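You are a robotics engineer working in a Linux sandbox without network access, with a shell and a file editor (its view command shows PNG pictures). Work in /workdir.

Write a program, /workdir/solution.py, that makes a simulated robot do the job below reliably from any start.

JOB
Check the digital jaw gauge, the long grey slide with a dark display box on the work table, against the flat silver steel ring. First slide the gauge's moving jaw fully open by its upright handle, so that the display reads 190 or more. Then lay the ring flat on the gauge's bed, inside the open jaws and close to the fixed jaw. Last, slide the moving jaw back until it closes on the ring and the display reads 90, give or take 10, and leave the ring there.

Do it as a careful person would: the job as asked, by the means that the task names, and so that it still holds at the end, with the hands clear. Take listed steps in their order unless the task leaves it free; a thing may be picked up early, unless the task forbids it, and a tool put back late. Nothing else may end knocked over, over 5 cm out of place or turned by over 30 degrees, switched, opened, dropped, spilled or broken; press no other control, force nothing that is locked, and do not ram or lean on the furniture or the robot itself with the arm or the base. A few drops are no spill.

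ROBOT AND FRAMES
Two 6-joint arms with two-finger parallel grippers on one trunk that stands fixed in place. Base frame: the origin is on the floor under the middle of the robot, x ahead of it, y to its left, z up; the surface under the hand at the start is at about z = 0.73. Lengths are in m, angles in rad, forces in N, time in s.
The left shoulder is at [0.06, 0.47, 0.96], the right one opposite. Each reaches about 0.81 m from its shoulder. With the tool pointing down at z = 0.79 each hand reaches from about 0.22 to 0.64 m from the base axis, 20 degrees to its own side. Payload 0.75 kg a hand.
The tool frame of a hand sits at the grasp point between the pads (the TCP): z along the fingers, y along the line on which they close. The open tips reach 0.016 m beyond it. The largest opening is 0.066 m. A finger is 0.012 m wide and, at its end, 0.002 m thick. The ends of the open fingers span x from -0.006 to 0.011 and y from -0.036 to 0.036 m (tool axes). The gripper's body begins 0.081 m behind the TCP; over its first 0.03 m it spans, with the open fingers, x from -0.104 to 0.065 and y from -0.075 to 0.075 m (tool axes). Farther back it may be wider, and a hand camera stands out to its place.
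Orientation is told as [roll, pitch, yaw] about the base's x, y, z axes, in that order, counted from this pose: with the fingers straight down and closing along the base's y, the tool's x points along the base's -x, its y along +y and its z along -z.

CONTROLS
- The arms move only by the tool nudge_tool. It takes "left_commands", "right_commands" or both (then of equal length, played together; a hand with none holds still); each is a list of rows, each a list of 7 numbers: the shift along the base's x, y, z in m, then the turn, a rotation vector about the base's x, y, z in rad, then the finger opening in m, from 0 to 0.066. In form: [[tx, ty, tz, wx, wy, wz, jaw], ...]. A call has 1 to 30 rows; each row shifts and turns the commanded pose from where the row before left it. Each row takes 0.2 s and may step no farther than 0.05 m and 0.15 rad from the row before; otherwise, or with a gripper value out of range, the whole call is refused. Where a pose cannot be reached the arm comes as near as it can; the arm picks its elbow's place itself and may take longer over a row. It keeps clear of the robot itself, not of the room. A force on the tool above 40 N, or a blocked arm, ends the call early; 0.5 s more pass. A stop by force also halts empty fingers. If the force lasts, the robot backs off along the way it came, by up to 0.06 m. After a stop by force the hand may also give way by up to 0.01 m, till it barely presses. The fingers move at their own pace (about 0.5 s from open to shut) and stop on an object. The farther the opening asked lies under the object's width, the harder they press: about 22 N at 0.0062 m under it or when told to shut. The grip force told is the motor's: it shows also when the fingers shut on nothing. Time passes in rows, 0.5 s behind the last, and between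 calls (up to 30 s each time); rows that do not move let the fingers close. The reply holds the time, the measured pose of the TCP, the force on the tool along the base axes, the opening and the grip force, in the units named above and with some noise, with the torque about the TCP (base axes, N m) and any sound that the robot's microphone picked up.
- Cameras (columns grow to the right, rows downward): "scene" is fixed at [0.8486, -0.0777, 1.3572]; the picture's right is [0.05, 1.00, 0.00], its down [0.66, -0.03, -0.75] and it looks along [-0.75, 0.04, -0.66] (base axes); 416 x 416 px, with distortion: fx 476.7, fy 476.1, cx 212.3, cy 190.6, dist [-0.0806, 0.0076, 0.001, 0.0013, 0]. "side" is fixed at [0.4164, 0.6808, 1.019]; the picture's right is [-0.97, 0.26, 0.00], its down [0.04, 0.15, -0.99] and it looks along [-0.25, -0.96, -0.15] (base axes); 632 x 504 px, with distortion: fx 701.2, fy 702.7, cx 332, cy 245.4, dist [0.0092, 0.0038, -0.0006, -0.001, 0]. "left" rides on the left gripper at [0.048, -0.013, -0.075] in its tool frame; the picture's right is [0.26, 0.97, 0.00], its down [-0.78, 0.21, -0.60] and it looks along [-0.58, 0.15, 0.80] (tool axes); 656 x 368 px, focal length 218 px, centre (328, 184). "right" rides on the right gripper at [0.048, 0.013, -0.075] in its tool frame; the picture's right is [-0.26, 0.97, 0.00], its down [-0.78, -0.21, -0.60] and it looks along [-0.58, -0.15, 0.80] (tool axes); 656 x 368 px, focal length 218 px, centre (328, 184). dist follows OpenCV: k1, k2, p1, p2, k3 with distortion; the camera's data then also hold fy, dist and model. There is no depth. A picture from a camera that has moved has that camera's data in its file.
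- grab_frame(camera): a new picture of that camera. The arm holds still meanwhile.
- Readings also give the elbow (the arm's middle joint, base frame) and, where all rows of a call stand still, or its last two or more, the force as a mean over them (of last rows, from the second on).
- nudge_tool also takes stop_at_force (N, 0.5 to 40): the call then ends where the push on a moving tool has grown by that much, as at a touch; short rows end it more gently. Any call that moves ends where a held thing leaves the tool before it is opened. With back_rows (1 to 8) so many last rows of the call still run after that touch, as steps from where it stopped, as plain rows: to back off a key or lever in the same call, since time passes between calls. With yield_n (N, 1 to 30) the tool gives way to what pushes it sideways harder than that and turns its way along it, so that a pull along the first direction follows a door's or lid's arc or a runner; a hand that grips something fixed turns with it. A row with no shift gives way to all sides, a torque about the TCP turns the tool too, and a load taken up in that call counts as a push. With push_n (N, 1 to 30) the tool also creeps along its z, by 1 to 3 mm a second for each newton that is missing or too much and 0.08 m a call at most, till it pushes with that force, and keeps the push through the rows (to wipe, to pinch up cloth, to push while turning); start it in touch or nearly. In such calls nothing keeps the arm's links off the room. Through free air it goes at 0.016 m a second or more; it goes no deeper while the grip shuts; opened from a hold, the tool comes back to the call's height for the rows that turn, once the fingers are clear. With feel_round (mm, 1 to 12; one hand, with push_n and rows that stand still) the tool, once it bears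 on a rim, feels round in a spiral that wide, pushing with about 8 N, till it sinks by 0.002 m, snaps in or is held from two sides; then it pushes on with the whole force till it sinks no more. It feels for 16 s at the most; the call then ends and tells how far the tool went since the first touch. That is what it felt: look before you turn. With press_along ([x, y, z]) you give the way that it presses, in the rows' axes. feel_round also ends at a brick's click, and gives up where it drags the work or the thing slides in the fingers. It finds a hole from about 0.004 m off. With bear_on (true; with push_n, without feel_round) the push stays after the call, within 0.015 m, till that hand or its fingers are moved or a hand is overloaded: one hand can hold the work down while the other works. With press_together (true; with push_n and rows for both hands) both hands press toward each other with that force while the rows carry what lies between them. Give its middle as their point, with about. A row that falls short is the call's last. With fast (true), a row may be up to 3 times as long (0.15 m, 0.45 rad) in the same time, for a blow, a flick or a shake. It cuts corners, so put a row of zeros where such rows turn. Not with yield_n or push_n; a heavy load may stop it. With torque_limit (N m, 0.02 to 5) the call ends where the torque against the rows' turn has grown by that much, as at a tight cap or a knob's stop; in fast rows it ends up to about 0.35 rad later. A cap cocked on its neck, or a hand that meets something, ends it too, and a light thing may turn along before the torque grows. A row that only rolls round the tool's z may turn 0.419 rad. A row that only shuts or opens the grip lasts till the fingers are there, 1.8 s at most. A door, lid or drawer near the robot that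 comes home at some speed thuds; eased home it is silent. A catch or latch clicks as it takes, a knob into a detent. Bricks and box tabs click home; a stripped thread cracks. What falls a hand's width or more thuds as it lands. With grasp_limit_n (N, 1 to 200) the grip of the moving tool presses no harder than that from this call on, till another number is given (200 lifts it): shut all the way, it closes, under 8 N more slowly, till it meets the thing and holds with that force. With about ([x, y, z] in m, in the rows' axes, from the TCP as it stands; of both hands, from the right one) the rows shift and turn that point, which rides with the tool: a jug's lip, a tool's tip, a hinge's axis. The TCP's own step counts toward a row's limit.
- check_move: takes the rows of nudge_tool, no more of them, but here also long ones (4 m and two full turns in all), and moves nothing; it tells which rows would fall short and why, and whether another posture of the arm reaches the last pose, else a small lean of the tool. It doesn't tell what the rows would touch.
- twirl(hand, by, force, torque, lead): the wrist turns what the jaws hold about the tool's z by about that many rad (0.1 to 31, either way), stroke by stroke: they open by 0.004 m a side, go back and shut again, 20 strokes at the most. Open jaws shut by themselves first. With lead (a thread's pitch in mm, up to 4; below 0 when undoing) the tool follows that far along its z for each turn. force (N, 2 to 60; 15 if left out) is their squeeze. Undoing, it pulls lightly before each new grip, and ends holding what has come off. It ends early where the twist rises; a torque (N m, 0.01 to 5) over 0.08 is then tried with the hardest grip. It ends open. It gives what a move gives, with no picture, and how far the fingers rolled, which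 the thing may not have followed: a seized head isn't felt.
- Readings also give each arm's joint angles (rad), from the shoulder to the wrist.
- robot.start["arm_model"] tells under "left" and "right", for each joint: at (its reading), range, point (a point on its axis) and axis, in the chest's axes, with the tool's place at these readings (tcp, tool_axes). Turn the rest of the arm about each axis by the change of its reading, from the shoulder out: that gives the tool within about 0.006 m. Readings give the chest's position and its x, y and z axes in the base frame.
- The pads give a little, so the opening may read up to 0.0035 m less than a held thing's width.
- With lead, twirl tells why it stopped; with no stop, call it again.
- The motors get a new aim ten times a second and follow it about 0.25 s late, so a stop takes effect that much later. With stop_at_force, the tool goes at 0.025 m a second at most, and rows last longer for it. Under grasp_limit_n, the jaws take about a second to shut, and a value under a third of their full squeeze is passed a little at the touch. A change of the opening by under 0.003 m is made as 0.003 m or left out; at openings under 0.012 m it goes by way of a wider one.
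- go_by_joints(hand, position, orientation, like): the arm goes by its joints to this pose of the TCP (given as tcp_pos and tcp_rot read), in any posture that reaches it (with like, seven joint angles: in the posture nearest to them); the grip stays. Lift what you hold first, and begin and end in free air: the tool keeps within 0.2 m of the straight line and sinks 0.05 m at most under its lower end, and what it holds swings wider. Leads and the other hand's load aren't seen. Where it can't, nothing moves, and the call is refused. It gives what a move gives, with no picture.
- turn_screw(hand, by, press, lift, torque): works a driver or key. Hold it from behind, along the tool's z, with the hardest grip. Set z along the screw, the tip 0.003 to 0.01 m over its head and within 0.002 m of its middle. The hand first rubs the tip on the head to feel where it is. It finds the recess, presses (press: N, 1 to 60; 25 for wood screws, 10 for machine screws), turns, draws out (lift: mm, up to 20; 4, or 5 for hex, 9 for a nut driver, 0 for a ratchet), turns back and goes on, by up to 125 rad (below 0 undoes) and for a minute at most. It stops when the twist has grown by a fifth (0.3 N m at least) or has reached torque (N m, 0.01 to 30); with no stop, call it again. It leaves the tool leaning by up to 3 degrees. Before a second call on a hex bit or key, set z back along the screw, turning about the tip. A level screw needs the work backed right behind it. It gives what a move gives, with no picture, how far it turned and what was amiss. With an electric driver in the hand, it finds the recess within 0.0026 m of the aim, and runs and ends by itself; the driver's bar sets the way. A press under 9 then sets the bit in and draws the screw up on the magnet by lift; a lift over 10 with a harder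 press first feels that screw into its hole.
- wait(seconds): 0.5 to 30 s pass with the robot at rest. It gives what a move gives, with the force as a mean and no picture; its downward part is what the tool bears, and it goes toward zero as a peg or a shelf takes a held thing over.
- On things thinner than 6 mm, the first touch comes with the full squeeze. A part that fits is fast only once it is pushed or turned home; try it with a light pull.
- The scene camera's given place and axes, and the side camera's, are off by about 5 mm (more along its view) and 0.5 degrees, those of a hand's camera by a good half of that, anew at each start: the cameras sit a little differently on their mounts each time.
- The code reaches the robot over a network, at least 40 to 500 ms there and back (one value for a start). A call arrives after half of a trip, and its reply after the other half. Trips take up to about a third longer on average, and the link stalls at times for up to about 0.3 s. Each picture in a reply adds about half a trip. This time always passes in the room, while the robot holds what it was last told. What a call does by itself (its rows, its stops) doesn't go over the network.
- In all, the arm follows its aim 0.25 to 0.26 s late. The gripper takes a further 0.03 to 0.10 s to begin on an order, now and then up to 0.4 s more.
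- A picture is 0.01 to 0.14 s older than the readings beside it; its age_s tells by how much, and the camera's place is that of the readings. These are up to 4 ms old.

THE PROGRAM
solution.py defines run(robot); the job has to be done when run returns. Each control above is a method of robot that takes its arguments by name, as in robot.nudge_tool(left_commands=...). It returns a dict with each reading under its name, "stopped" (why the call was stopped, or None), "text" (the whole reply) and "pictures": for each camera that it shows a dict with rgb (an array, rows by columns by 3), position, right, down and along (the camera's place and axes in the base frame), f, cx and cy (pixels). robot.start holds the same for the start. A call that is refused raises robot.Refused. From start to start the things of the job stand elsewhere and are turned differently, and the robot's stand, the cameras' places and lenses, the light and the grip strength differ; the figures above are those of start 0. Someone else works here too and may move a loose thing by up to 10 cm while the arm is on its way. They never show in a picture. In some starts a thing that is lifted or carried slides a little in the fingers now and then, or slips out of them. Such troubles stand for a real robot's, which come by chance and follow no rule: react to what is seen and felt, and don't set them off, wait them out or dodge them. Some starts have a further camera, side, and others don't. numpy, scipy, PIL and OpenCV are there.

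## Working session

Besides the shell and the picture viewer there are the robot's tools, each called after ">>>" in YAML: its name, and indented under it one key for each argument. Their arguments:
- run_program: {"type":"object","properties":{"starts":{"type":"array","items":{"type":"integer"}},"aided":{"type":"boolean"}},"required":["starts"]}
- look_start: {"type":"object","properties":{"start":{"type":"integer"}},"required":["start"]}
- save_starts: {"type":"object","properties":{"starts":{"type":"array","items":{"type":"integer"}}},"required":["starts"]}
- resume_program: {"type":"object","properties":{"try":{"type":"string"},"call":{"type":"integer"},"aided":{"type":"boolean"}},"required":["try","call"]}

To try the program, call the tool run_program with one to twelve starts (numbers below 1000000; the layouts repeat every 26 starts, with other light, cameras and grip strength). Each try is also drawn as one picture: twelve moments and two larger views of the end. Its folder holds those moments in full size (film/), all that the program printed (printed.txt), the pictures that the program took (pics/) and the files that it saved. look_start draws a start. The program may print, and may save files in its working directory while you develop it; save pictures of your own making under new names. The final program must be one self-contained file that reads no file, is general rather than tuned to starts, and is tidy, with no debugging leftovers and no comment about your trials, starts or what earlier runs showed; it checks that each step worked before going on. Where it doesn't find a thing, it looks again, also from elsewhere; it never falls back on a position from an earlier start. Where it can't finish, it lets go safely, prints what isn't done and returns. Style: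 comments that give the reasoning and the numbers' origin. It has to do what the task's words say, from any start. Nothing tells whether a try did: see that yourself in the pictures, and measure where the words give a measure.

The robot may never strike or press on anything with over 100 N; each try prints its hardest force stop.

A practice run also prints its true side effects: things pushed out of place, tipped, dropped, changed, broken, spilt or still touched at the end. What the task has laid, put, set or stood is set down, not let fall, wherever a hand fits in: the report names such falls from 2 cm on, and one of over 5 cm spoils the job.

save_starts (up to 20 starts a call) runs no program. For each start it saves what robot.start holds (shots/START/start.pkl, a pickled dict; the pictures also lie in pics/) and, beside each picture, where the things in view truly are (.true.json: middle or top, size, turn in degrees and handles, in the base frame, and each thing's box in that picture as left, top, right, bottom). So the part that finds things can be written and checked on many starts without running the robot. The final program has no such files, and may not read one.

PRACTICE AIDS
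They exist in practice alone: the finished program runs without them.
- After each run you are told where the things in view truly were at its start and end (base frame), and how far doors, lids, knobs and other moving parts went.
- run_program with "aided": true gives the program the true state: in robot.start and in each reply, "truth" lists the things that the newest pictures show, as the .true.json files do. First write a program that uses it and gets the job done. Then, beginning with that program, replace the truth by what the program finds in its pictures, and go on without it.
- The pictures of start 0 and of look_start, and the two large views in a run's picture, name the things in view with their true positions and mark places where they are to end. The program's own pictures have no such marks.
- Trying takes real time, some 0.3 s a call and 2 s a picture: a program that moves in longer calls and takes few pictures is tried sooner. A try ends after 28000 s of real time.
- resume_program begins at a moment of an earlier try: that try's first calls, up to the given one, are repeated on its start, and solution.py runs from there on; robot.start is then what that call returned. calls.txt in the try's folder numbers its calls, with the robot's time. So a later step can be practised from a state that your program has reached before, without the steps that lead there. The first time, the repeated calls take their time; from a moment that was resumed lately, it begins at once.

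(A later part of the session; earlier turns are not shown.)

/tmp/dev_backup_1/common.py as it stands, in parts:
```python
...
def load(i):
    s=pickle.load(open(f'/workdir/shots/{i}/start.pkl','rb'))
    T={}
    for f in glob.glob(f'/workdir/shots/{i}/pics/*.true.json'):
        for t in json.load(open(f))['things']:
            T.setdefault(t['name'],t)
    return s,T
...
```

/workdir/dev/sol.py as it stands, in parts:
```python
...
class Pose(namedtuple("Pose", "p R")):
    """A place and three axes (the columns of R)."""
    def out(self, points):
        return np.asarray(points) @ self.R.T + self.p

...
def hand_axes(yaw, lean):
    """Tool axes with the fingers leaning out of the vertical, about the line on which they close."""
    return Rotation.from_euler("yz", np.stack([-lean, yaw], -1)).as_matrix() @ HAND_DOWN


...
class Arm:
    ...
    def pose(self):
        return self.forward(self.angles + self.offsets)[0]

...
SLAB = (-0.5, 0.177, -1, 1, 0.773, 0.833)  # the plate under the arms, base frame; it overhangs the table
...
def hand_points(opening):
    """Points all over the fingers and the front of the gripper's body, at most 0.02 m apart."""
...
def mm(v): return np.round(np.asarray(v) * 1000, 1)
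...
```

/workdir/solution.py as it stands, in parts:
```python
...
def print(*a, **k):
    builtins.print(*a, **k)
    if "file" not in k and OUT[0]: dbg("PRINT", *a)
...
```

```bash
cd /workdir; cat dev/p4_job.py
```

```text
# ---------------------------------------------------------------------------------- the job

FAST, STEADY, SLOW = 0.03, 0.015, 0.006  # m a row: in free air, with the ring, close to things
CLOSED_GAP = 2 * RING_OUTER
# The middle of the laid ring's top in the gauge's frame: 10 mm from the fixed jaw, 13 from the display box.
LAID = np.array([RING_OUTER + 0.01, -0.002, RING_HEIGHT])


class Job:
    def __init__(self, robot):
        self.robot = robot
        self.arms = []
        self.arms += [Arm(robot, name, self.arms) for name in ("left", "right")]
        self.gauge = self.gap = self.ring = None
        self.gap_doubt = 0.003  # how far the gap may be off
        self.arm_error = 0.02  # how far a hand may be off that has seen the gauge from elsewhere
        self.held = None  # the ring in the tool frame of the hand that carries it
        self.opened = self.laid = self.fallen = False
        self.ring_slides = 0

    # -------------------------------------------------------------------------- looking

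    def register(self, view, pivot, shift, twist):
        """Corrects a view's pose by the gauge in it and measures the gap; tells if that worked."""
        outline = gauge_outline(self.gauge, self.gap, view.pose.p)
        if self.ring:
            outline = outline[~hidden(outline[:, :3], view.pose.p, [ring_solid(self.ring)])]
        found = fit(view, outline, pivot, np.r_[3 * [shift], 3 * [twist], self.gap_doubt], self.gauge.R[:, 0])
        dbg("  register q %.2f n %d" % (quality(found.hits, 80), np.isfinite(found.hits).sum()), "move", mm(found.motion.out(pivot) - pivot), mm(turn_vector(found.motion.R)), "gap", self.gap and mm(self.gap + found.slide), truth(self.gauge))  # DBG
        if quality(found.hits, 80) < 0.42:
            return False
        view.pose = found.motion.inverse().times(view.pose)
        if self.gap is not None:
            self.gap += found.slide
        return True

    def see_gauge(self, arm):
        """A view from the hand; where it shows enough of the gauge, that corrects the arm's pose."""
        view, doubt = arm.look(), arm.doubt()
        if self.register(view, arm.pose.p, 0.009 * doubt, 0.05 * doubt):
            arm.correct(view.pose)
            view.pose = arm.pose.times(arm.mount)
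            dbg("  offsets", mm(arm.offsets), "tcp in gauge", mm(self.gauge.into(arm.pose.p)))  # DBG
        return view

    def align_on_gauge(self, arm):
        self.see_gauge(arm)
        if arm.doubt() > 0.6:
            raise Setback(f"the {arm.name} camera does not show the gauge")

    def ring_near(self, view, expected, least):
        """The ring in a view, looked for first closely and then more widely round the expected pose."""
        for shift, tilt in ((0.004, 0.04), (0.012, 0.15)):
            worth, ring = fit_ring(view, expected, self.gauge, self.gap, shift, tilt)
            dbg("  ring q %.2f" % worth, mm(self.gauge.into(ring.p)), "tilt", mm(ring.R[:2, 2]), "moved", mm(ring.p - expected.p), truth(self.gauge))  # DBG
            if worth > least:
                return ring
        return None

    def align_on_ring(self, arm, view=None):
        """Close over the ring the camera shows little of the gauge, so the ring tells where the hand is."""
        view = view or arm.look()
        ring = self.ring_near(view, self.ring, 0.5)
        if ring is None or ring.apart(self.ring)[0] > self.arm_error:
            # Someone may have moved it. If it is off again after a new survey, that is the arm.
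            self.arm_error += 0.015
            raise Setback("the ring is not where it was")
        arm.correct(self.ring.times(ring.inverse()).times(view.pose))

    def check_hold(self, arm):
        """Checks that the ring is in the fingers, and sees how it sits there: it may slide."""
        self.fallen = abs(arm.width - (RING_OUTER - RING_INNER)) > 0.006
        if self.fallen:
            arm.load = self.held = None
            raise Setback("the ring is not in the fingers")
        self.ring = arm.pose.times(self.held)
        view = self.see_gauge(arm) if self.ring.p[2] > self.gauge.p[2] + 0.012 else arm.look()
        # The fingers hide much of it. If too much, their opening has to do.
        expected = arm.pose.times(self.held)
        self.ring = self.ring_near(view, expected, 0.33) or expected
        self.held = arm.pose.inverse().times(self.ring)
        dbg("  held", mm(self.held.p), mm(self.held.R[:, 2]), "w", mm(arm.width))  # DBG

    def overviews(self):
        """Views of the whole place, each with its doubt: the fixed camera's, then the hands' from above."""
        picture = self.robot.grab_frame(camera="scene")["pictures"]["scene"]
        yield View(picture, camera_pose(picture)), 0.5
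        # The fingers leave a strip of the table in view, 0.2 m deep: the gauge's, then the one before it.
        for x, lean in ((0.44, 0.0), (0.33, -0.25)):
            for arm in self.arms:
                over = Pose(np.array([x, 0.15 * np.sign(arm.points[0, 1]), 1.0]), hand_axes(0.0, lean))
                arm.go(arm.within_reach(over), FAST, 0.02)
                view, doubt = arm.look(), 2 * arm.doubt()
                self.withdraw(arm)
                yield view, doubt

    def survey(self):
        """Finds the gap and the ring afresh, and at first the gauge; it is fixed to the table."""
        self.gap, self.gap_doubt, self.ring = None, 0.003, None
        for view, doubt in self.overviews():
            if self.gauge is None:
                worth, gauge = find_gauge(view)
                if worth < 0.45:
                    continue
                self.gauge = gauge
            if not self.register(view, self.gauge.p, 0.009 * doubt, 0.02 * doubt):
                continue
            if self.gap is None:
                worth, gap = find_gap(view, self.gauge)
                dbg("survey gap q %.2f" % worth, mm(gap))  # DBG
                if worth < 0.35:
                    continue
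                self.gap = gap
                self.register(view, self.gauge.p, 0.002, 0.005)
            worth, ring = find_ring(view, self.gauge, self.gap)
            dbg("survey ring q %.2f" % worth, ring and mm(self.gauge.into(ring.p)), ring and ring.p, "tilt", ring and mm(ring.R[:2, 2]), "gap", mm(self.gap), truth(self.gauge))  # DBG
            if worth > 0.45:  # steel on steel in bright light shows only half its outline
                self.ring = settled(ring, self.gauge, view.pose.p)
                return
        raise Setback("the gauge or the ring is not to be seen")

    # -------------------------------------------------------------------------- moving

    def approach(self, arm, target, look, distances, about=TCP):
        """Closes in on target(0) by stages, and leaves each only when a picture shows the hand in line."""
        for distance in distances:
            for _ in range(4):
                arm.go(target(distance), SLOW if distance < 0.035 else STEADY, 0.0015 + 0.02 * distance, about)
                look(arm)
                miss = np.linalg.norm(arm.pose.out(about) - target(distance).out(about))
                dbg("stage", distance, "miss", mm(arm.pose.out(about) - target(distance).out(about)), mm(arm.pose.apart(target(distance))[1]))  # DBG
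                if miss < 0.003 + 0.03 * distance:
                    break
            else:
                raise Setback(f"the {arm.name} hand does not come into line")

    def withdraw(self, arm):
        """Lets go, draws the hand back the way it came, and parks it in front of its shoulder."""
        if arm.load is not None:
            self.set_down(arm)
        if arm.opening < arm.width - 0.003:
            arm.set_opening(min(arm.width + 0.025, FULLY_OPEN))
        self.held = None
        if arm.pose.p[2] < SAFE_HEIGHT - 0.02:
            # From between the jaws it came straight down; leaning fingers would scrape the display box.
            _, v, z = self.gauge.into(arm.pose.p) if self.gauge else np.ones(3)
            between_jaws = abs(v) < BED[3] and z < FIXED_JAW[5]
            clear = arm.pose.shifted(0.06 * UP) if between_jaws else backed(arm.pose, 0.045)
            arm.go(arm.within_reach(clear), SLOW, touching=True)
            arm.go(arm.within_reach(aloft(arm.pose)), FAST, 0.02)
        arm.opening = FULLY_OPEN
        parked = Pose(arm.points[1] + [0.24, 0, 0.09], HAND_DOWN)
        if arm.pose.apart(parked)[0] > 0.03:
            arm.go(parked, FAST, 0.02)
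        if arm.aim_is_guess:
            arm.fix_aim()

    def slide(self, goal):
        """Slides the jaw by its handle until it stops at goal, or as far as one grip reaches."""
        arm, axes, end = plan_stroke(self.arms, self.gauge, self.gap, goal)

        def grip(by):
            return backed(knob_grip(self.gauge, self.gap, axes), by)

        arm.go(arm.within_reach(aloft(grip(0))), FAST)
        self.align_on_gauge(arm)
        self.approach(arm, grip, self.align_on_gauge, (0.045, 0.0))
        arm.set_opening(0.0)
        if abs(arm.width - 2 * KNOB_RADIUS) > 0.006:
            raise Setback("the fingers have missed the handle")
        self.see_gauge(arm)

        sign, trail = np.sign(end - self.gap), 0.002
        for _ in range(10):
            before, start, force = self.gap, arm.pose, arm.force
            left = sign * (end - before)
            # Each leg starts where the hand is, so that no sideways strain builds up. It asks for
            # as much more as the soft arm trailed in the one before. The last legs are short,
            # and ask for 3 mm more, some 5 N, to meet the stop.
            last = left < 0.02
            ask = max(trail + max(left, 0) + 0.003, 0.006) if last else trail + min(left - 0.012, 0.05)
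            arm.go(start.shifted(sign * ask * self.gauge.R[:, 0]), SLOW if last else 0.01, touching=True)
            self.gap = np.clip(before + (arm.pose.p - start.p) @ self.gauge.R[:, 0], *sorted((before, goal)))
            self.see_gauge(arm)
            moved = sign * (self.gap - before)
            dbg("leg ask %.1f moved %.1f gap %.1f trail %.1f" % tuple(mm([ask, moved, self.gap, trail])), truth(self.gauge))  # DBG
            trail = np.clip(ask - moved, -0.005, 0.01)
            there = sign * (end - self.gap) < (0.0025 if end == goal else 0.01)
            # At the ring's size the jaw may still be pushing it along. It has closed on it
            # when it stalls, or when the push has grown by more than the joints' friction varies.
            loose = end == CLOSED_GAP and self.gap > end - 0.0005 and moved > 0.002 and arm.force < force + 5
            if last and there and not loose:
                break
        else:
            raise Setback("the jaw does not come to its stop")
        # The fingers open while the arm still leans that way, lest it draw the jaw back.
        arm.opening = arm.width + 0.025
        arm.send(np.zeros((2, 6)))

    def holding(self, arm, point, axes):
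        """The hand's pose with the ring at this point: like axes, but tipped by up to 0.12 to level the ring.

        At the edge of reach the fingers lean outwards by up to 0.16, to keep the elbow bent by 0.45.
        """
        tilt = turn_vector(tipped(axes @ self.held.R[:, 2]))
        axes = turn(-unit(tilt) * min(np.linalg.norm(tilt), 0.12)) @ axes
        axes = turn(np.linspace(0, 0.16, 17)[:, None] * unit(np.cross(point - arm.points[0], UP))) @ axes
        angles, reached = arm.solve(Pose(point - axes @ self.held.p, axes))
        axes = axes[np.argmax(reached * np.minimum(angles[:, 2], 0.45))]
        return Pose(point - axes @ self.held.p, axes)

    def grip_ring(self, move, goal):
        arm = move.arm

        def grip(by):
            return backed(ring_grip(self.ring, move.pick, move.side), by)

        if arm.angles_when_seen is None:
            # The ring alone does not tell how the hand is turned: look at the gauge first.
            arm.go(arm.within_reach(aloft(ring_grip(goal, move.place, move.side))), FAST)
            self.align_on_gauge(arm)
        arm.opening = RING_OPENING
        arm.go(arm.within_reach(aloft(grip(0))), FAST)
        self.align_on_ring(arm, self.see_gauge(arm))
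        self.approach(arm, grip, self.align_on_ring, (0.09, 0.04, 0.006))
        arm.go(grip(-0.001), SLOW, touching=True)
        arm.set_opening(0.0)
        self.held = arm.pose.inverse().times(self.ring)
        self.check_hold(arm)

    def drag(self, arm, point, axes, within):
        """Slides the ring towards point over what it lies on, with a look every 0.05 m."""
        height = self.ring.p[2]
        for _ in range(3 + int(np.linalg.norm(point - self.ring.p) / 0.045)):
            way = (point - self.ring.p)[:2]
            dbg("drag", mm(way))  # DBG
            if np.linalg.norm(way) < within:
                return
            # The ring's friction holds the soft arm back by some 3 mm.
            to = self.ring.p[:2] + unit(way) * min(np.linalg.norm(way) + 0.003, 0.05)
            arm.go(self.holding(arm, np.r_[to, height], axes), SLOW, about=self.held.p, touching=True)
            self.check_hold(arm)

    def headroom(self):
        """How far the ring may sink before it comes within 8 mm of a part of the gauge, or down on the bed."""
        u, v, z = self.gauge.into(self.ring.p)
        floor = 0.0
        for (u0, u1, v0, v1, _, top), at in ((FIXED_JAW, u), (DISPLAY_BOX, u), (MOVING_JAW, u - self.gap)):
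            if np.hypot(max(u0 - at, at - u1, 0), max(v0 - v, v - v1, 0)) < RING_OUTER + 0.002:
                floor = max(floor, top + 0.008)
        return z - RING_HEIGHT - floor

    def carry(self, move):
        """Lifts the ring over the display box and sets it down on the bed, with a look after each leg."""
        arm, goal, along = move.arm, move.to.p, self.gauge.R[:, 0]
        for _ in range(16):
            arm.load = self.held.p
            *aside, height = self.ring.p - goal
            dbg("carry", mm(self.gauge.into(self.ring.p) - LAID), "M %.2f" % arm.moment(arm.angles + arm.offsets, arm.load))  # DBG
            if np.linalg.norm(aside) < 0.03:
                if height < 0.012:
                    break
                if self.ring.R[:, 2] @ along > 0.15:  # tipped up by the fixed jaw: the hand is off
                    goal = move.to.p + 0.015 * along
                # The shoulder cannot draw the ring back up, so each correction comes with a step down.
                height -= np.clip(self.headroom(), 0, min(0.03, height - 0.007))
                # It passes the fixed jaw's top with 5 mm more to spare.
                point, axes, step = goal + height * UP + 0.005 * (height > 0.015) * along, move.place, SLOW
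            elif height > CARRY_HEIGHT - 0.01:
                # The ring hides much of the gauge, so it is seen from two places. Both lie short
                # of the goal, since farther out the arm can always go.
                short = 0.06 if np.linalg.norm(aside) > 0.1 else 0.012
                inwards = unit((arm.points[0] - goal) * [1, 1, 0])
                point, axes, step = goal + CARRY_HEIGHT * UP + short * inwards, move.place, STEADY
            else:
                # Just off the table at first, and out from under the slab.
                point, axes, step = self.ring.p + 0.012 * UP, move.pick, SLOW
                point[0] = max(point[0], SLAB[1] + RING_OUTER + 0.02)
                if self.ring.p[2] > TABLE + RING_HEIGHT + 0.005:
                    point[2] = goal[2] + CARRY_HEIGHT
            try:
                arm.go(self.holding(arm, point, axes), step, 0.012, self.held.p)
            except Setback as setback:
                print("The carry was held up:", setback)
                self.check_hold(arm)
                arm.lift_limit -= 0.03  # the ring is still there, so it may have been too much for the shoulder
            else:
                self.check_hold(arm)
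        else:
            raise Setback("the ring does not come into place")
        self.set_down(arm)
        self.check_hold(arm)
        self.drag(arm, goal, move.place, 0.007)

    def set_down(self, arm):
        """Lowers the ring until the hand sinks no more. Aiming as for an empty hand passes its weight on."""
        arm.load = None
        for _ in range(15):
            before = arm.pose
            arm.go(before.shifted(-0.005 * UP), SLOW / 2, touching=True)
            dbg("set down", mm(arm.pose.p - before.p))  # DBG
            if arm.pose.p[2] > before.p[2] - 0.002:
                break

    def lay_ring(self):
        goal = Pose(self.gauge.out(LAID), np.eye(3))
        # The toll grows with each slide, lest the ring be pushed to and fro.
        move = next_move(self.arms, self.gauge, self.gap, self.ring, goal, 1 + 3 * self.ring_slides)
        within = 0.007 if lies_on_bed(self.ring, self.gauge) else 0.012
        self.gap_doubt = 0  # the jaw stays put, so it tells as much as the fixed parts
        self.grip_ring(move, goal)
        if move.lifted:
            self.carry(move)
        else:
            self.ring_slides += 1
            self.drag(move.arm, move.to.p, move.pick, within)

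    # -------------------------------------------------------------------------- the order of steps

    def next_step(self):
        """Looks how things stand, with the hands clear, and does what is due; tells if all is done."""
        for arm in self.arms:
            self.withdraw(arm)
        self.survey()
        is_open = self.gap > FULL_GAP - 0.005  # the task asks for 190 mm; the gap is seen to 3 mm
        self.opened = self.opened or is_open
        # The jaw will push the ring home, but not sideways: there it has to lie well within the jaws.
        u, v, _ = self.gauge.into(self.ring.p) - LAID
        in_place = lies_on_bed(self.ring, self.gauge) and abs(u) < 0.016 and abs(v) < 0.014
        self.laid = self.opened and in_place and not self.fallen  # one that fell there is laid anew
        if self.laid and self.gap < CLOSED_GAP + 0.0025:
            return True
        if self.laid:
            self.slide(CLOSED_GAP)
        elif is_open:
            self.lay_ring()
        else:
            self.slide(FULL_GAP)
        return False


def run(robot):
    job, setbacks = Job(robot), 0
    for _ in range(25):  # the job takes 4 to 8 steps; the rest are for setbacks
        try:
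            if job.next_step():
                print(f"Done: the jaw is closed on the ring, at a gap of {1000 * job.gap:.0f} mm.")
                return
            setbacks = 0
        except Setback as setback:
            print("Looking again, since", setback)
            setbacks += 1
            if setbacks == 8:  # in a row: more tries will not help
                break
            if setbacks > 1:  # then try it another way
                for arm in job.arms:
                    arm.shunned.append(arm.angles)
    for arm in job.arms:
        try:
            job.withdraw(arm)
        except Setback as setback:
            print(f"The {arm.name} hand is not parked, since", setback)
    steps = (("opening the jaw", job.opened), ("laying the ring on the bed", job.laid), ("closing the jaw", False))
    print("Not done:", ", ".join(step for step, done in steps if not done))
```

```bash
cd /workdir; cat dev/e3.py; cat dev/t34.py; cat dev/ed.py; cat dev/g.sh; cat dev/build.py; cat dev/t8.py; cat dev/shim.py
```

```text
def run(robot):
    import re
    arms=[]; arm=Arm(robot,'left',arms); res=[]
    here=arm.forward(arm.angles)[0]
    first=True
    for opening,z in ((0.045,0.745),(0.032,0.755),(0.0,0.755)):
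        for yaw,leans in ((180,(0,-10,-20,-30,-40,-50)),(-160,(-20,-30,-40)),(160,(-20,-30,-40)),(-140,(-20,-30,-40)),(140,(-30,)),(-120,(-30,)),(-90,(0,-20,20)),(0,(-20,-10,0,10,20,30,40,50)),(20,(20,30,40)),(-20,(20,30,40)),(40,(30,)),(-40,(30,))):
            for lean in leans:
                axes=hand_axes(np.radians(float(yaw)),np.radians(float(lean)))
                x0=0.30 if (abs(yaw)<=90 and lean<=0) or yaw==-90 or lean==0 else 0.24
                goal=Pose(np.array([x0,0.05,z]),axes)
                path=arm.line(arm.angles,goal,0.12,TCP); poses=[here]+[arm.forward(q)[0] for q in path]
                rows=[[*map(float,difference(b,a)),opening] for a,b in zip(poses,poses[1:])]; n=len(rows)
                rows+=[[-0.004,0,0,0,0,0,opening]]*(30-n)
                try: t=robot.check_move(left_commands=rows)['text']
                except robot.Refused as e: t='REFUSED '+str(e)
                if first: builtins.print(t[:600]); first=False
                res.append((opening,z,yaw,lean,x0,n,t))
    pickle.dump(res,open('res.pkl','wb'))
import sys,pickle,re,glob; sys.path.insert(0,'/workdir/dev')
from sol import *
res=pickle.load(open(glob.glob(f'/workdir/runs/{sys.argv[1]}*/res.pkl')[0],'rb'))
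for r in res[:40:8]: print(r[:6],r[6][:330])
P1,P2,P3,P4=('/workdir/dev/p1_vision.py','/workdir/dev/p2_arm.py','/workdir/dev/p3_plan.py','/workdir/dev/p4_job.py')
def sub(path, old, new):
    s=open(path).read()
    assert s.count(old)==1, (path, old, s.count(old))
    open(path,'w').write(s.replace(old,new))
def between(path, a, b, new):
    "replace from the start of a up to (not including) b; b=None: to the end"
    s=open(path).read()
    assert s.count(a)==1, (path,a,s.count(a))
    i=s.index(a); j=len(s) if b is None else s.index(b,i+1)
    open(path,'w').write(s[:i]+new+s[j:])
#!/bin/bash
# usage: g.sh run [pattern]
grep -E "${2:-stroke|leg ask|carry \[|drag|PRINT|survey}" /workdir/runs/$1/dbg.txt | sed -e 's/  */ /g' | cut -c1-${3:-170}
import sys, re
parts=['p1_vision','p2_arm','p3_plan','p4_job']
import os
src=''.join(open(f'/workdir/dev/{p}.py').read() for p in parts if os.path.exists(f'/workdir/dev/{p}.py'))
dev=src+open('/workdir/dev/shim.py').read()
open('/workdir/dev/sol.py','w').write(dev)
clean=''.join(l for l in src.splitlines(True) if not l.rstrip().endswith('# DBG'))
open('/workdir/dev/clean.py','w').write(clean)
if len(sys.argv)>1:
    open('/workdir/solution.py','w').write(clean if sys.argv[1]=='clean' else dev)
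print(len(clean.splitlines()),'lines')
import sys; sys.path.insert(0,'/workdir/dev')
from common import load,gframe
from sol import *
import sol
sol.dbg=lambda *a:None
class R: pass
def desc(c): return "%s %+d lean %3.0f yaw %4.0f -> %4.0f" % (c.arm.name[0],c.side,*np.degrees([np.arcsin(c.pick[2, 0]), bearing(-1j*0+c.pick[:, 1].real) if 0 else np.arctan2(-c.pick[0,1],c.pick[1,1]), np.arctan2(-c.place[0,1],c.place[1,1])]))
for i in range(int(sys.argv[1]),26,2):
    s,T=load(i); o,A=gframe(T); g=Pose(o,A); r=Pose(np.array(T['ring gauge']['centre'])+[0,0,.009],np.eye(3))
    rb=R(); rb.start=s
    arms=[Arm(rb,n,[]) for n in('left','right')]; t2=time.time(); goal=Pose(g.out(LAID),np.eye(3)); out='%2d'%i
    for _ in range(3):
        c=next_move(arms,g,0.2,r,goal,1+3*_)
        if c.lifted: break
        out+=' slide %+4.0f mm %s |'%(1000*np.linalg.norm(c.to.p-r.p)*np.sign((c.to.p-r.p)@A[:,0]),desc(c)[:22]); r=c.to
    a=c.arm; held=ring_grip(r,c.pick,c.side).inverse().times(r).p; a.load=held
    q=a.solve(ring_grip(r,c.pick,c.side))[0]; M0=a.moment(q,held); a.angles=q; dev=[]
    top=r.shifted((goal.p[2]+CARRY_HEIGHT-r.p[2])*UP)
    for P in (ring_grip(top,c.pick,c.side),ring_grip(goal.shifted(CARRY_HEIGHT*UP),c.place,c.side),ring_grip(goal,c.place,c.side)):
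        p=a.line(a.angles,P,0.015,held); b=a.bearable(p); dev.append(np.linalg.norm(a.forward(p)[0].p-a.forward(b)[0].p,axis=1).max()); a.angles=b[-1]; q3=locals().get('q3',[]); dev.append(b[-1][2]/1000)
    print(out,'carry %.1f'%c.cost,desc(c),'M %.2f %.2f'%(M0,a.moment(a.angles,held)),'dev',mm(dev[::2]),'q3',mm(dev[1::2]),'t %.1f'%(time.time()-t2),flush=True)


# ---------------------------------------------------------------------------------- development only
import pickle, time, traceback
np.set_printoptions(linewidth=220, suppress=True, precision=4)
STATE = {"t": 0.0, "truth": {}}
def mm(v): return np.round(np.asarray(v) * 1000, 1)
OUT = [None]
def dbg(*a): print("%6.1f" % STATE["t"], *a, file=OUT[0], flush=True)
import builtins
def print(*a, **k):
    builtins.print(*a, **k)
    if "file" not in k and OUT[0]: dbg("PRINT", *a)
def truth(gauge):
    T = STATE["truth"]
    if "jaw gauge bed" not in T: return ""
    b = T["jaw gauge bed"]; R = turn(np.radians(b["yaw"]) * UP); g = Pose(np.array(b["top"]) - 0.055 * R[:, 0], R)
    s = ""
    if "ring gauge" in T: s += " TRUE ring %s tilt %s" % (mm(g.into(np.array(T["ring gauge"]["centre"]) + 0.009 * UP)), T["ring gauge"].get("tilt"))
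    if "sliding gauge jaw" in T: s += " gap %.1f" % (200 - 1000 * T["sliding gauge jaw"].get("now", np.nan))
    return s
class Spy:
    def __init__(s, robot):
        s.r, s.start, s.Refused, s.L = robot, robot.start, robot.Refused, [("start", {}, robot.start)]
        s.note(robot.start)
    def note(s, rep):
        STATE["t"] = rep.get("time_s", STATE["t"])
        for t in rep.get("truth") or []: STATE["truth"][t["name"]] = t
    def __getattr__(s, name):
        def call(**kw):
            rep = getattr(s.r, name)(**kw); s.L.append((name, kw, rep)); s.note(rep)
            if name == "nudge_tool":
                h = "left" if "left_commands" in kw else "right"
                extra = [l for l in rep["text"].split("\n") if not l.startswith(("left", "right", "chest", "time_s", "stops so far"))]
                dbg("    #%d" % (len(s.L) - 1), h, rep[h + "_tcp_pos"], "F", rep[h + "_wrist_force"], "w", rep[h + "_width"], rep[h + "_finger_force"], *extra)
            else: dbg("    #%d" % (len(s.L) - 1), name, kw)
            return rep
        return call
if "run" in globals():
    real_run = run
    def run(robot):
        spy = Spy(robot); OUT[0] = open("dbg.txt", "w")
        try: real_run(spy)
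        finally:
            if SAVE_LOG: pickle.dump(spy.L, open("log.pkl", "wb"))
SAVE_LOG = True
```

```bash
cd /workdir; python3 dev/build.py clean; wc -l solution.py; python3 - <<'E'
import pickle,re
r=pickle.load(open('runs/029_start8/res.pkl','rb'))
print(len(r))
for t in r[:6]: print(t)
E
```

```text
1291 lines
1291 solution.py
108
(0.045, 0.745, 180, 0, 0.3, 6, 'every row is in reach')
(0.045, 0.745, 180, -10, 0.24, 6, "left hand would fall short: row 6, 7, 8, 9, 10, 11, 12, 13, 14, 15, 16, 17, 18, 19, 20, 21, 22, 23, 24, 25, 26, 27, 28, 29, 30 (row 6: the arm would meet the robot's body; short by 0.007 m and 0.07 rad; no clear posture reaches the last pose from here)")
(0.045, 0.745, 180, -20, 0.24, 6, "left hand would fall short: row 6, 7, 8, 9, 10, 11, 12, 13, 14, 15, 16, 17, 18, 19, 20, 21, 22, 23, 24, 25, 26, 27, 28, 29, 30 (row 6: the arm would meet the robot's body; short by 0.027 m and 0.279 rad; no clear posture reaches the last pose from here)")
(0.045, 0.745, 180, -30, 0.24, 6, "left hand would fall short: row 6, 7, 8, 9, 10, 11, 12, 13, 14, 15, 16, 17, 18, 19, 20, 21, 22, 23, 24, 25, 26, 27, 28, 29, 30 (row 6: the arm would meet the robot's body; short by 0.045 m and 0.471 rad; no clear posture reaches the last pose from here)")
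(0.045, 0.745, 180, -40, 0.24, 6, "left hand would fall short: row 5, 6, 7, 8, 9, 10, 11, 12, 13, 14, 15, 16, 17, 18, 19, 20, 21, 22, 23, 24, 25, 26, 27, 28, 29, 30 (row 5: the arm would meet the robot's body; short by 0.01 m and 0.105 rad; no clear posture reaches the last pose from here)")
(0.045, 0.745, 180, -50, 0.24, 6, "left hand would fall short: row 5, 6, 7, 8, 9, 10, 11, 12, 13, 14, 15, 16, 17, 18, 19, 20, 21, 22, 23, 24, 25, 26, 27, 28, 29, 30 (row 5: the arm would meet the robot's body; short by 0.026 m and 0.279 rad; no clear posture reaches the last pose from here)")
```

```bash
cd /workdir; export OMP_NUM_THREADS=1; cat > dev/t35.py <<'E'
import sys,pickle,re,glob; sys.path.insert(0,'/workdir/dev')
from sol import *
res=pickle.load(open(glob.glob(f'/workdir/runs/{sys.argv[1]}*/res.pkl')[0],'rb'))
def dist(pose,opening):
    pts=pose.out(hand_points(opening)); low,high=np.reshape(SLAB,(3,2)).T
    b=np.maximum(low-pts,pts-high); d=np.linalg.norm(np.maximum(b,0),axis=-1)+np.minimum(b.max(-1),0)
    return d.min(), hand_points(opening)[d.argmin()]
for o,z,yaw,lean,x0,n,t in res:
    m=re.search(r'\(row (\d+): ([^;]*);',t)
    axes=hand_axes(np.radians(float(yaw)),np.radians(float(lean)))
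    if m:
        k=int(m.group(1)); x=x0-0.004*(k-n-1)
        if k<=n: print(o,yaw,lean,'approach fails',k,n,m.group(2)[:30],'d at x0',mm(dist(Pose(np.array([x0,.05,z]),axes),o)[0])); continue
        d,p=dist(Pose(np.array([x,.05,z]),axes),o)
        print(o,yaw,lean,'last ok x %.3f'%x,'d',mm(d),mm(p),m.group(2)[:30])
    else:
        x=x0-0.004*(30-n); d,p=dist(Pose(np.array([x,.05,z]),axes),o)
        print(o,yaw,lean,'ALL OK to %.3f'%x,'d',mm(d),mm(p))
E
python3 dev/t35.py 029
```

```text
0.045 180 0 ALL OK to 0.204 d -7.0 [-104.  -75.  -81.]
0.045 180 -10 approach fails 6 6 the arm would meet the robot's d at x0 -26.3
0.045 180 -20 approach fails 6 6 the arm would meet the robot's d at x0 -25.4
0.045 180 -30 approach fails 6 6 the arm would meet the robot's d at x0 -18.3
0.045 180 -40 approach fails 5 6 the arm would meet the robot's d at x0 -14.0
0.045 180 -50 approach fails 5 6 the arm would meet the robot's d at x0 -10.7
0.045 -160 -20 approach fails 5 5 the arm would meet the robot's d at x0 -28.2
0.045 -160 -30 approach fails 5 5 the arm would meet the robot's d at x0 -24.2
0.045 -160 -40 approach fails 5 5 the arm would meet the robot's d at x0 -24.9
0.045 160 -20 approach fails 6 6 the arm would meet the robot's d at x0 -28.2
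0.045 160 -30 approach fails 6 6 the arm would meet the robot's d at x0 -24.2
0.045 160 -40 approach fails 5 6 the arm would meet the robot's d at x0 -24.9
0.045 -140 -20 approach fails 5 5 the arm would meet the robot's d at x0 -28.2
0.045 -140 -30 approach fails 5 5 the arm would meet the robot's d at x0 -27.7
0.045 -140 -40 approach fails 5 5 the arm would meet the robot's d at x0 -27.6
0.045 140 -30 approach fails 7 7 the arm would meet the robot's d at x0 -27.7
0.045 -120 -30 approach fails 4 4 the arm would meet the robot's d at x0 -27.7
0.045 -90 0 last ok x 0.252 d 0.0 [-28.9 -75.  -81. ] the arm would meet the robot's
0.045 -90 -20 last ok x 0.252 d 0.0 [  8.7 -75.  -81. ] the arm would meet the robot's
0.045 -90 20 last ok x 0.252 d 0.0 [  8.7 -75.  -81. ] the arm would meet the robot's
0.045 0 -20 ALL OK to 0.192 d 3.8 [ 29.   25.5 -47. ]
0.045 0 -10 last ok x 0.224 d 3.1 [ 65. -75. -81.] the arm would meet the robot's
0.045 0 0 last ok x 0.244 d 2.0 [ 65. -75. -81.] the arm would meet the robot's
0.045 0 10 approach fails 3 3 the arm would meet the robot's d at x0 -15.1
0.045 0 20 approach fails 3 3 the arm would meet the robot's d at x0 -25.8
0.045 0 30 approach fails 3 3 the arm would meet the robot's d at x0 -17.5
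0.045 0 40 approach fails 3 3 the arm would meet the robot's d at x0 -10.1
0.045 0 50 approach fails 3 3 the arm would meet the robot's d at x0 -6.0
0.045 20 20 approach fails 3 3 the arm would meet the robot's d at x0 -27.7
0.045 20 30 approach fails 3 3 the arm would meet the robot's d at x0 -23.0
0.045 20 40 approach fails 3 3 the arm would meet the robot's d at x0 -17.8
0.045 -20 20 approach fails 3 3 the arm would meet the robot's d at x0 -27.7
0.045 -20 30 approach fails 3 3 the arm would meet the robot's d at x0 -23.0
0.045 -20 40 approach fails 3 3 the arm would meet the robot's d at x0 -17.8
0.045 40 30 approach fails 3 3 the arm would meet the robot's d at x0 -28.4
0.045 -40 30 approach fails 3 3 the arm would meet the robot's d at x0 -28.4
0.032 180 0 ALL OK to 0.204 d -3.0 [-30.  24. -62.]
0.032 180 -10 last ok x 0.212 d -16.3 [-104.  -75.  -81.] the arm would meet the robot's
0.032 180 -20 approach fails 6 6 the arm would meet the robot's d at x0 -29.0
0.032 180 -30 approach fails 6 6 the arm would meet the robot's d at x0 -18.9
0.032 180 -40 approach fails 5 6 the arm would meet the robot's d at x0 -14.0
0.032 180 -50 approach fails 5 6 the arm would meet the robot's d at x0 -20.7
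0.032 -160 -20 approach fails 5 5 the arm would meet the robot's d at x0 -29.0
0.032 -160 -30 approach fails 5 5 the arm would meet the robot's d at x0 -28.3
0.032 -160 -40 approach fails 5 5 the arm would meet the robot's d at x0 -25.5
0.032 160 -20 approach fails 6 6 the arm would meet the robot's d at x0 -29.0
0.032 160 -30 approach fails 6 6 the arm would meet the robot's d at x0 -28.3
0.032 160 -40 approach fails 5 6 the arm would meet the robot's d at x0 -25.5
0.032 -140 -20 approach fails 5 5 the arm would meet the robot's d at x0 -29.0
0.032 -140 -30 approach fails 5 5 the arm would meet the robot's d at x0 -28.3
0.032 -140 -40 approach fails 5 5 the arm would meet the robot's d at x0 -25.5
0.032 140 -30 approach fails 7 7 the arm would meet the robot's d at x0 -28.3
0.032 -120 -30 approach fails 4 4 the arm would meet the robot's d at x0 -28.3
0.032 -90 0 last ok x 0.236 d 3.0 [-104.  -75.  -81.] the arm would meet the robot's
0.032 -90 -20 last ok x 0.252 d 0.0 [-66.4 -75.  -81. ] the arm would meet the robot's
0.032 -90 20 last ok x 0.252 d 0.0 [  8.7 -75.  -81. ] the arm would meet the robot's
0.032 0 -20 ALL OK to 0.192 d 3.8 [ 29.  19. -47.]
0.032 0 -10 last ok x 0.196 d -1.4 [ 29.  19. -47.] the arm would meet the robot's
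0.032 0 0 last ok x 0.236 d 3.0 [ 65. -75. -81.] the arm would meet the robot's
0.032 0 10 approach fails 3 3 the arm would meet the robot's d at x0 -9.5
0.032 0 20 approach fails 3 3 the arm would meet the robot's d at x0 -24.1
0.032 0 30 approach fails 3 3 the arm would meet the robot's d at x0 -19.6
0.032 0 40 approach fails 3 3 the arm would meet the robot's d at x0 -14.3
0.032 0 50 approach fails 3 3 the arm would meet the robot's d at x0 -13.0
0.032 20 20 approach fails 3 3 the arm would meet the robot's d at x0 -24.1
0.032 20 30 approach fails 3 3 the arm would meet the robot's d at x0 -29.0
0.032 20 40 approach fails 3 3 the arm would meet the robot's d at x0 -26.4
0.032 -20 20 approach fails 3 3 the arm would meet the robot's d at x0 -24.1
0.032 -20 30 approach fails 3 3 the arm would meet the robot's d at x0 -29.0
0.032 -20 40 approach fails 3 3 the arm would meet the robot's d at x0 -26.4
0.032 40 30 approach fails 3 3 the arm would meet the robot's d at x0 -29.0
0.032 -40 30 approach fails 3 3 the arm would meet the robot's d at x0 -29.0
0.0 180 0 ALL OK to 0.204 d -3.0 [-30.   8. -62.]
0.0 180 -10 last ok x 0.212 d -16.3 [-104.  -75.  -81.] the arm would meet the robot's
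0.0 180 -20 approach fails 6 6 the arm would meet the robot's d at x0 -29.0
0.0 180 -30 approach fails 6 6 the arm would meet the robot's d at x0 -18.9
0.0 180 -40 approach fails 5 6 the arm would meet the robot's d at x0 -14.0
0.0 180 -50 approach fails 5 6 the arm would meet the robot's d at x0 -20.7
0.0 -160 -20 approach fails 5 5 the arm would meet the robot's d at x0 -29.0
0.0 -160 -30 approach fails 5 5 the arm would meet the robot's d at x0 -28.3
0.0 -160 -40 approach fails 5 5 the arm would meet the robot's d at x0 -25.5
0.0 160 -20 approach fails 6 6 the arm would meet the robot's d at x0 -29.0
0.0 160 -30 approach fails 6 6 the arm would meet the robot's d at x0 -28.3
0.0 160 -40 approach fails 5 6 the arm would meet the robot's d at x0 -25.5
0.0 -140 -20 approach fails 5 5 the arm would meet the robot's d at x0 -29.0
0.0 -140 -30 approach fails 5 5 the arm would meet the robot's d at x0 -28.3
0.0 -140 -40 approach fails 5 5 the arm would meet the robot's d at x0 -25.5
0.0 140 -30 approach fails 7 7 the arm would meet the robot's d at x0 -28.3
0.0 -120 -30 approach fails 4 4 the arm would meet the robot's d at x0 -28.3
0.0 -90 0 last ok x 0.236 d 3.0 [-104.  -75.  -81.] the arm would meet the robot's
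0.0 -90 -20 last ok x 0.252 d 0.0 [-66.4 -75.  -81. ] the arm would meet the robot's
0.0 -90 20 last ok x 0.252 d 0.0 [  8.7 -75.  -81. ] the arm would meet the robot's
0.0 0 -20 ALL OK to 0.192 d 3.8 [ 29.   3. -47.]
0.0 0 -10 last ok x 0.196 d -1.4 [ 29.   3. -47.] the arm would meet the robot's
0.0 0 0 last ok x 0.236 d 3.0 [ 65. -75. -81.] the arm would meet the robot's
0.0 0 10 approach fails 3 3 the arm would meet the robot's d at x0 -9.5
0.0 0 20 approach fails 3 3 the arm would meet the robot's d at x0 -24.1
0.0 0 30 approach fails 3 3 the arm would meet the robot's d at x0 -19.6
0.0 0 40 approach fails 3 3 the arm would meet the robot's d at x0 -14.3
0.0 0 50 approach fails 3 3 the arm would meet the robot's d at x0 -13.0
0.0 20 20 approach fails 3 3 the arm would meet the robot's d at x0 -24.1
0.0 20 30 approach fails 3 3 the arm would meet the robot's d at x0 -29.0
0.0 20 40 approach fails 3 3 the arm would meet the robot's d at x0 -26.4
0.0 -20 20 approach fails 3 3 the arm would meet the robot's d at x0 -24.1
0.0 -20 30 approach fails 3 3 the arm would meet the robot's d at x0 -29.0
0.0 -20 40 approach fails 3 3 the arm would meet the robot's d at x0 -26.4
0.0 40 30 approach fails 3 3 the arm would meet the robot's d at x0 -29.0
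0.0 -40 30 approach fails 3 3 the arm would meet the robot's d at x0 -29.0
```

```bash
cd /workdir; export OMP_NUM_THREADS=1; ls runs/028_start138 runs/028_start138/pics | head -70; dev/g.sh 028_start138 "survey|option|PRINT|ring q|stage" 200 | head -70; cat dev/common.py
```

```text
runs/028_start138:
calls.txt
dbg.txt
film
film.png
log.pkl
pics
printed.txt
solution.py

runs/028_start138/pics:
000_left.json
000_left.png
000_right.json
000_right.png
000_scene.json
000_scene.png
000_side.json
000_side.png
006_scene.json
006_scene.png
009_right.json
009_right.png
012_right.json
012_right.png
015_right.json
015_right.png
018_right.json
018_right.png
021_right.json
021_right.png
023_right.json
023_right.png
030_scene.json
030_scene.png
033_left.json
033_left.png
037_left.json
037_left.png
041_left.json
041_left.png
044_left.json
044_left.png
047_left.json
047_left.png
049_left.json
049_left.png
051_left.json
051_left.png
054_left.json
054_left.png
065_scene.json
065_scene.png
068_left.json
068_left.png
070_left.json
070_left.png
072_left.json
072_left.png
078_scene.json
078_scene.png
082_left.json
082_left.png
084_left.json
084_left.png
087_left.json
087_left.png
096_scene.json
096_scene.png
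099_left.json
 8.1 survey gap q 0.53 10.0
 8.1 survey ring q 0.97 [147.8 158.3 -3.9] [0.2715 0.0401 0.7481] tilt [10.9 6.4] gap 9.6 TRUE ring [146.8 157.4 -4. ] tilt 0 gap 10.0
 19.5 stage 0.045 miss [-1.9 0.1 0. ] 21.5
 22.3 stage 0.0 miss [-1.2 0.7 -0.1] 12.0
 38.9 survey gap q 0.60 76.0
 38.9 survey ring q 0.97 [147.9 158.3 -4. ] [0.2715 0.0402 0.748 ] tilt [8.7 7.2] gap 75.2 TRUE ring [146.8 157.4 -4. ] tilt 0 gap 74.9
 48.6 stage 0.045 miss [-1.9 -2.1 -1.2] 5.0
 52.4 stage 0.0 miss [ 0.3 -0.6 -0.5] 5.7
 64.4 PRINT Looking again, since stopped in row 3 (left hand): the force on the tool passed its limit at 40 N (the readings are from after the stop); the commanded pose is now the measured one
 75.0 survey gap q 0.63 200.0
 75.0 survey ring q 0.97 [147.8 158.2 -3.9] [0.2716 0.0402 0.7481] tilt [9.6 6.4] gap 200.2 TRUE ring [146.8 157.4 -4. ] tilt 0 gap 200.0
 75.0 option 5.8 own 5.8 left -1 True [55. -2. 18.] lean -10 yaw -0 -> -0
 75.0 option 7.6 own 1.0 right 1 False [108.6 163.9 -4. ] lean 0 yaw -0 -> -0
 75.0 option 16.1 own 1.3 right 1 False [ 69.3 169.4 -4. ] lean 0 yaw 10 -> 10
 75.0 option 11.4 own 1.3 left -1 False [ 30. 175. -4.] lean -5 yaw -0 -> -0
 75.0 option 5.8 own 5.8 left -1 True [55. -2. 18.] lean -10 yaw -0 -> -0
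 75.0 option 8.0 own 1.1 left 1 False [178.6 150.5 -4. ] lean -5 yaw -0 -> -0
 75.0 option 9.0 own 1.3 left 1 False [209.3 142.8 -4. ] lean -5 yaw -0 -> -0
 75.0 option 10.2 own 1.3 left 1 False [240. 135. -4.] lean -5 yaw -0 -> -0
 88.7 ring q 0.94 [147.8 158.4 -2.4] tilt [ 2.8 -4.8] moved [-0.1 -0.1 1.6] TRUE ring [146.8 157.4 -4. ] tilt 0 gap 200.0
 91.4 ring q 0.87 [147.7 154.1 -3.5] tilt [6.2 3.7] moved [4.2 0.8 0.5] TRUE ring [146.8 157.4 -4. ] tilt 0 gap 200.0
 91.4 stage 0.09 miss [-5.2 -1.6 -0.6] 10.9
 93.2 ring q 0.02 [150.3 151.8 -0.9] tilt [-17.8 -7.3] moved [5.8 3.9 3.1] TRUE ring [180.7 237.8 -4. ] tilt 0 gap 200.0
 93.2 ring q 0.02 [143. 143. 11.6] tilt [ 52.8 -77.1] moved [16. -1.3 15.6] TRUE ring [180.7 237.8 -4. ] tilt 0 gap 200.0
 93.2 PRINT Looking again, since the ring is not where it was
 101.3 survey gap q 0.64 200.0
 101.3 survey ring q 0.65 [181.9 236.2 -2. ] [0.1879 0.056 0.75 ] tilt [-7.5 2.3] gap 200.2 TRUE ring [180.7 237.8 -4. ] tilt 0 gap 200.0
 101.3 option 14.6 own 14.6 left -1 True [55. -2. 18.] lean -25 yaw -160 -> -70
 101.3 option 17.1 own 8.1 left 1 False [151.4 225.4 -4. ] lean -25 yaw 170 -> 170
 101.3 option 17.4 own 8.1 left 1 False [121. 212.8 -4. ] lean -25 yaw 170 -> 170
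 101.3 option 18.2 own 8.1 left 1 False [ 90.7 200.2 -4. ] lean -25 yaw -180 -> -180
 101.3 option 23.6 own 13.7 right -1 False [ 60.3 187.6 -4. ] lean -20 yaw -170 -> -170
 101.3 option 26.2 own 21.6 right 1 False [ 30. 175. -4.] lean -20 yaw 160 -> 160
 101.3 option 14.6 own 14.6 left -1 True [55. -2. 18.] lean -25 yaw -160 -> -70
 101.3 option 14.9 own 8.0 left -1 False [201.1 203.7 -4. ] lean 25 yaw -0 -> -0
 101.3 option 13.8 own 8.1 left 1 False [220.6 169.4 -4. ] lean -25 yaw 170 -> 170
 101.3 option 15.3 own 8.1 left 1 False [240. 135. -4.] lean -25 yaw -180 -> -180
 128.1 ring q 0.66 [176. 241.6 -1. ] tilt [10.2 21.3] moved [-2.2 -6.3 3. ] TRUE ring [180.7 237.8 -4. ] tilt 0 gap 200.0
 131.0 ring q 0.74 [180.4 237.6 -3.9] tilt [8.3 6.4] moved [ 0.7 -1.1 0.1] TRUE ring [180.7 237.8 -4. ] tilt 0 gap 200.0
 131.0 stage 0.09 miss [-0.2 -2. 1.8] 11.2
 132.9 ring q 0.69 [181.1 238. -3.3] tilt [ 0.2 -4.9] moved [ 0.2 -0.5 0.7] TRUE ring [180.7 237.8 -4. ] tilt 0 gap 200.0
 132.9 stage 0.04 miss [ 0.9 0.4 -0.7] 2.7
 135.0 PRINT Looking again, since the left arm has fallen short
 147.6 survey gap q 0.63 200.0
 147.6 survey ring q 0.65 [181.9 236.2 -2. ] [0.188 0.0561 0.75 ] tilt [-8.8 2.9] gap 200.2 TRUE ring [180.7 237.8 -4. ] tilt 0 gap 200.0
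 147.6 option 16.1 own 16.1 left -1 True [55. -2. 18.] lean -25 yaw -140 -> -70
 147.6 option 21.3 own 8.6 right -1 False [151.4 225.4 -4. ] lean -25 yaw -180 -> -180
 147.6 option 18.9 own 8.6 right -1 False [121. 212.8 -4. ] lean -25 yaw -180 -> -180
 147.6 option 18.5 own 8.6 right -1 False [ 90.7 200.2 -4. ] lean -25 yaw -180 -> -180
 147.6 option 23.5 own 13.6 right -1 False [ 60.3 187.6 -4. ] lean -20 yaw -170 -> -170
 147.6 option 26.2 own 21.6 right 1 False [ 30. 175. -4.] lean -20 yaw 160 -> 160
 147.6 option 16.1 own 16.1 left -1 True [55. -2. 18.] lean -25 yaw -140 -> -70
 147.6 option 15.7 own 7.9 left -1 False [201.1 203.6 -4. ] lean 25 yaw -0 -> -0
 147.6 option 15.7 own 10.0 left -1 False [220.6 169.3 -4. ] lean 20 yaw -0 -> -0
 147.6 option 17.5 own 10.2 left -1 False [240. 135. -4.] lean -25 yaw -170 -> -170
 168.9 ring q 0.59 [182.1 237.9 -3.1] tilt [3.9 8.5] moved [0. 0.4 0.9] TRUE ring [180.7 237.8 -4. ] tilt 0 gap 200.0
 171.8 ring q 0.49 [177.6 237.7 -4.9] tilt [11.8 6. ] moved [ 1.2 -3.9 -0.9] TRUE ring [180.7 237.8 -4. ] tilt 0 gap 200.0
 171.8 ring q 0.50 [177.6 237.6 -4.9] tilt [45. 3.] moved [ 1.3 -4. -0.9] TRUE ring [180.7 237.8 -4. ] tilt 0 gap 200.0
 171.8 PRINT Looking again, since the ring is not where it was
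 179.8 survey gap q 0.63 200.0
 179.8 survey ring q 0.65 [181.9 236.2 -2. ] [0.188 0.056 0.75 ] tilt [-9.9 1.8] gap 200.2 TRUE ring [180.7 237.8 -4. ] tilt 0 gap 200.0
 179.8 option 15.9 own 15.9 left -1 True [55. -2. 18.] lean -25 yaw -140 -> -70
 179.8 option 22.5 own 8.6 right -1 False [151.4 225.4 -4. ] lean -25 yaw -180 -> -180
 179.8 option 18.9 own 8.6 right -1 False [121. 212.8 -4. ] lean -25 yaw -180 -> -180
 179.8 option 18.5 own 8.6 right -1 False [ 90.7 200.2 -4. ] lean -25 yaw -180 -> -180
 179.8 option 23.5 own 13.6 right -1 False [ 60.3 187.6 -4. ] lean -20 yaw -170 -> -170
 179.8 option 26.2 own 21.6 right 1 False [ 30. 175. -4.] lean -20 yaw 160 -> 160
 179.8 option 15.9 own 15.9 left -1 True [55. -2. 18.] lean -25 yaw -140 -> -70
 179.8 option 16.8 own 9.8 left -1 False [201.1 203.7 -4. ] lean 25 yaw -0 -> -0
 179.8 option 15.8 own 10.4 left -1 False [220.6 169.3 -4. ] lean -25 yaw -170 -> -170
import pickle, json, numpy as np, cv2, glob, os
def load(i):
    s=pickle.load(open(f'/workdir/shots/{i}/start.pkl','rb'))
    T={}
    for f in glob.glob(f'/workdir/shots/{i}/pics/*.true.json'):
        for t in json.load(open(f))['things']:
            T.setdefault(t['name'],t)
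    return s,T
def gframe(T):
    b=T['jaw gauge bed']; a=np.radians(b['yaw'])
    R=np.array([[np.cos(a),-np.sin(a),0],[np.sin(a),np.cos(a),0],[0,0,1]])
    o=np.array(b['top'])-0.055*R[:,0]
    return o,R
def proj(p,P):
    P=np.atleast_2d(P)-p['position']
    x=P@p['right'];y=P@p['down'];z=P@p['along']
    x=x/z;y=y/z
    if 'dist' in p:
        k1,k2,p1,p2,k3=p['dist']; r=x*x+y*y; g=1+k1*r+k2*r*r+k3*r**3
        x,y=x*g+2*p1*x*y+p2*(r+2*x*x), y*g+p1*(r+2*y*y)+2*p2*x*y
    return np.c_[p['f']*x+p['cx'],p.get('fy',p['f'])*y+p['cy']]
def ray(p,uv):
    K=np.array([[p['f'],0,p['cx']],[0,p.get('fy',p['f']),p['cy']],[0,0,1]])
    n=cv2.undistortPoints(np.array(uv,float).reshape(-1,1,2),K,np.array(p.get('dist',[0]*5),float)).reshape(-1,2)
    return n[:,:1]*p['right']+n[:,1:]*p['down']+p['along']
def box(u0,u1,v0,v1,z0,z1):
    c=np.array([[u,v,z] for u in(u0,u1) for v in (v0,v1) for z in (z0,z1)])
    return [(c[a],c[b]) for a in range(8) for b in range(a) if bin(a^b).count('1')==1]
```

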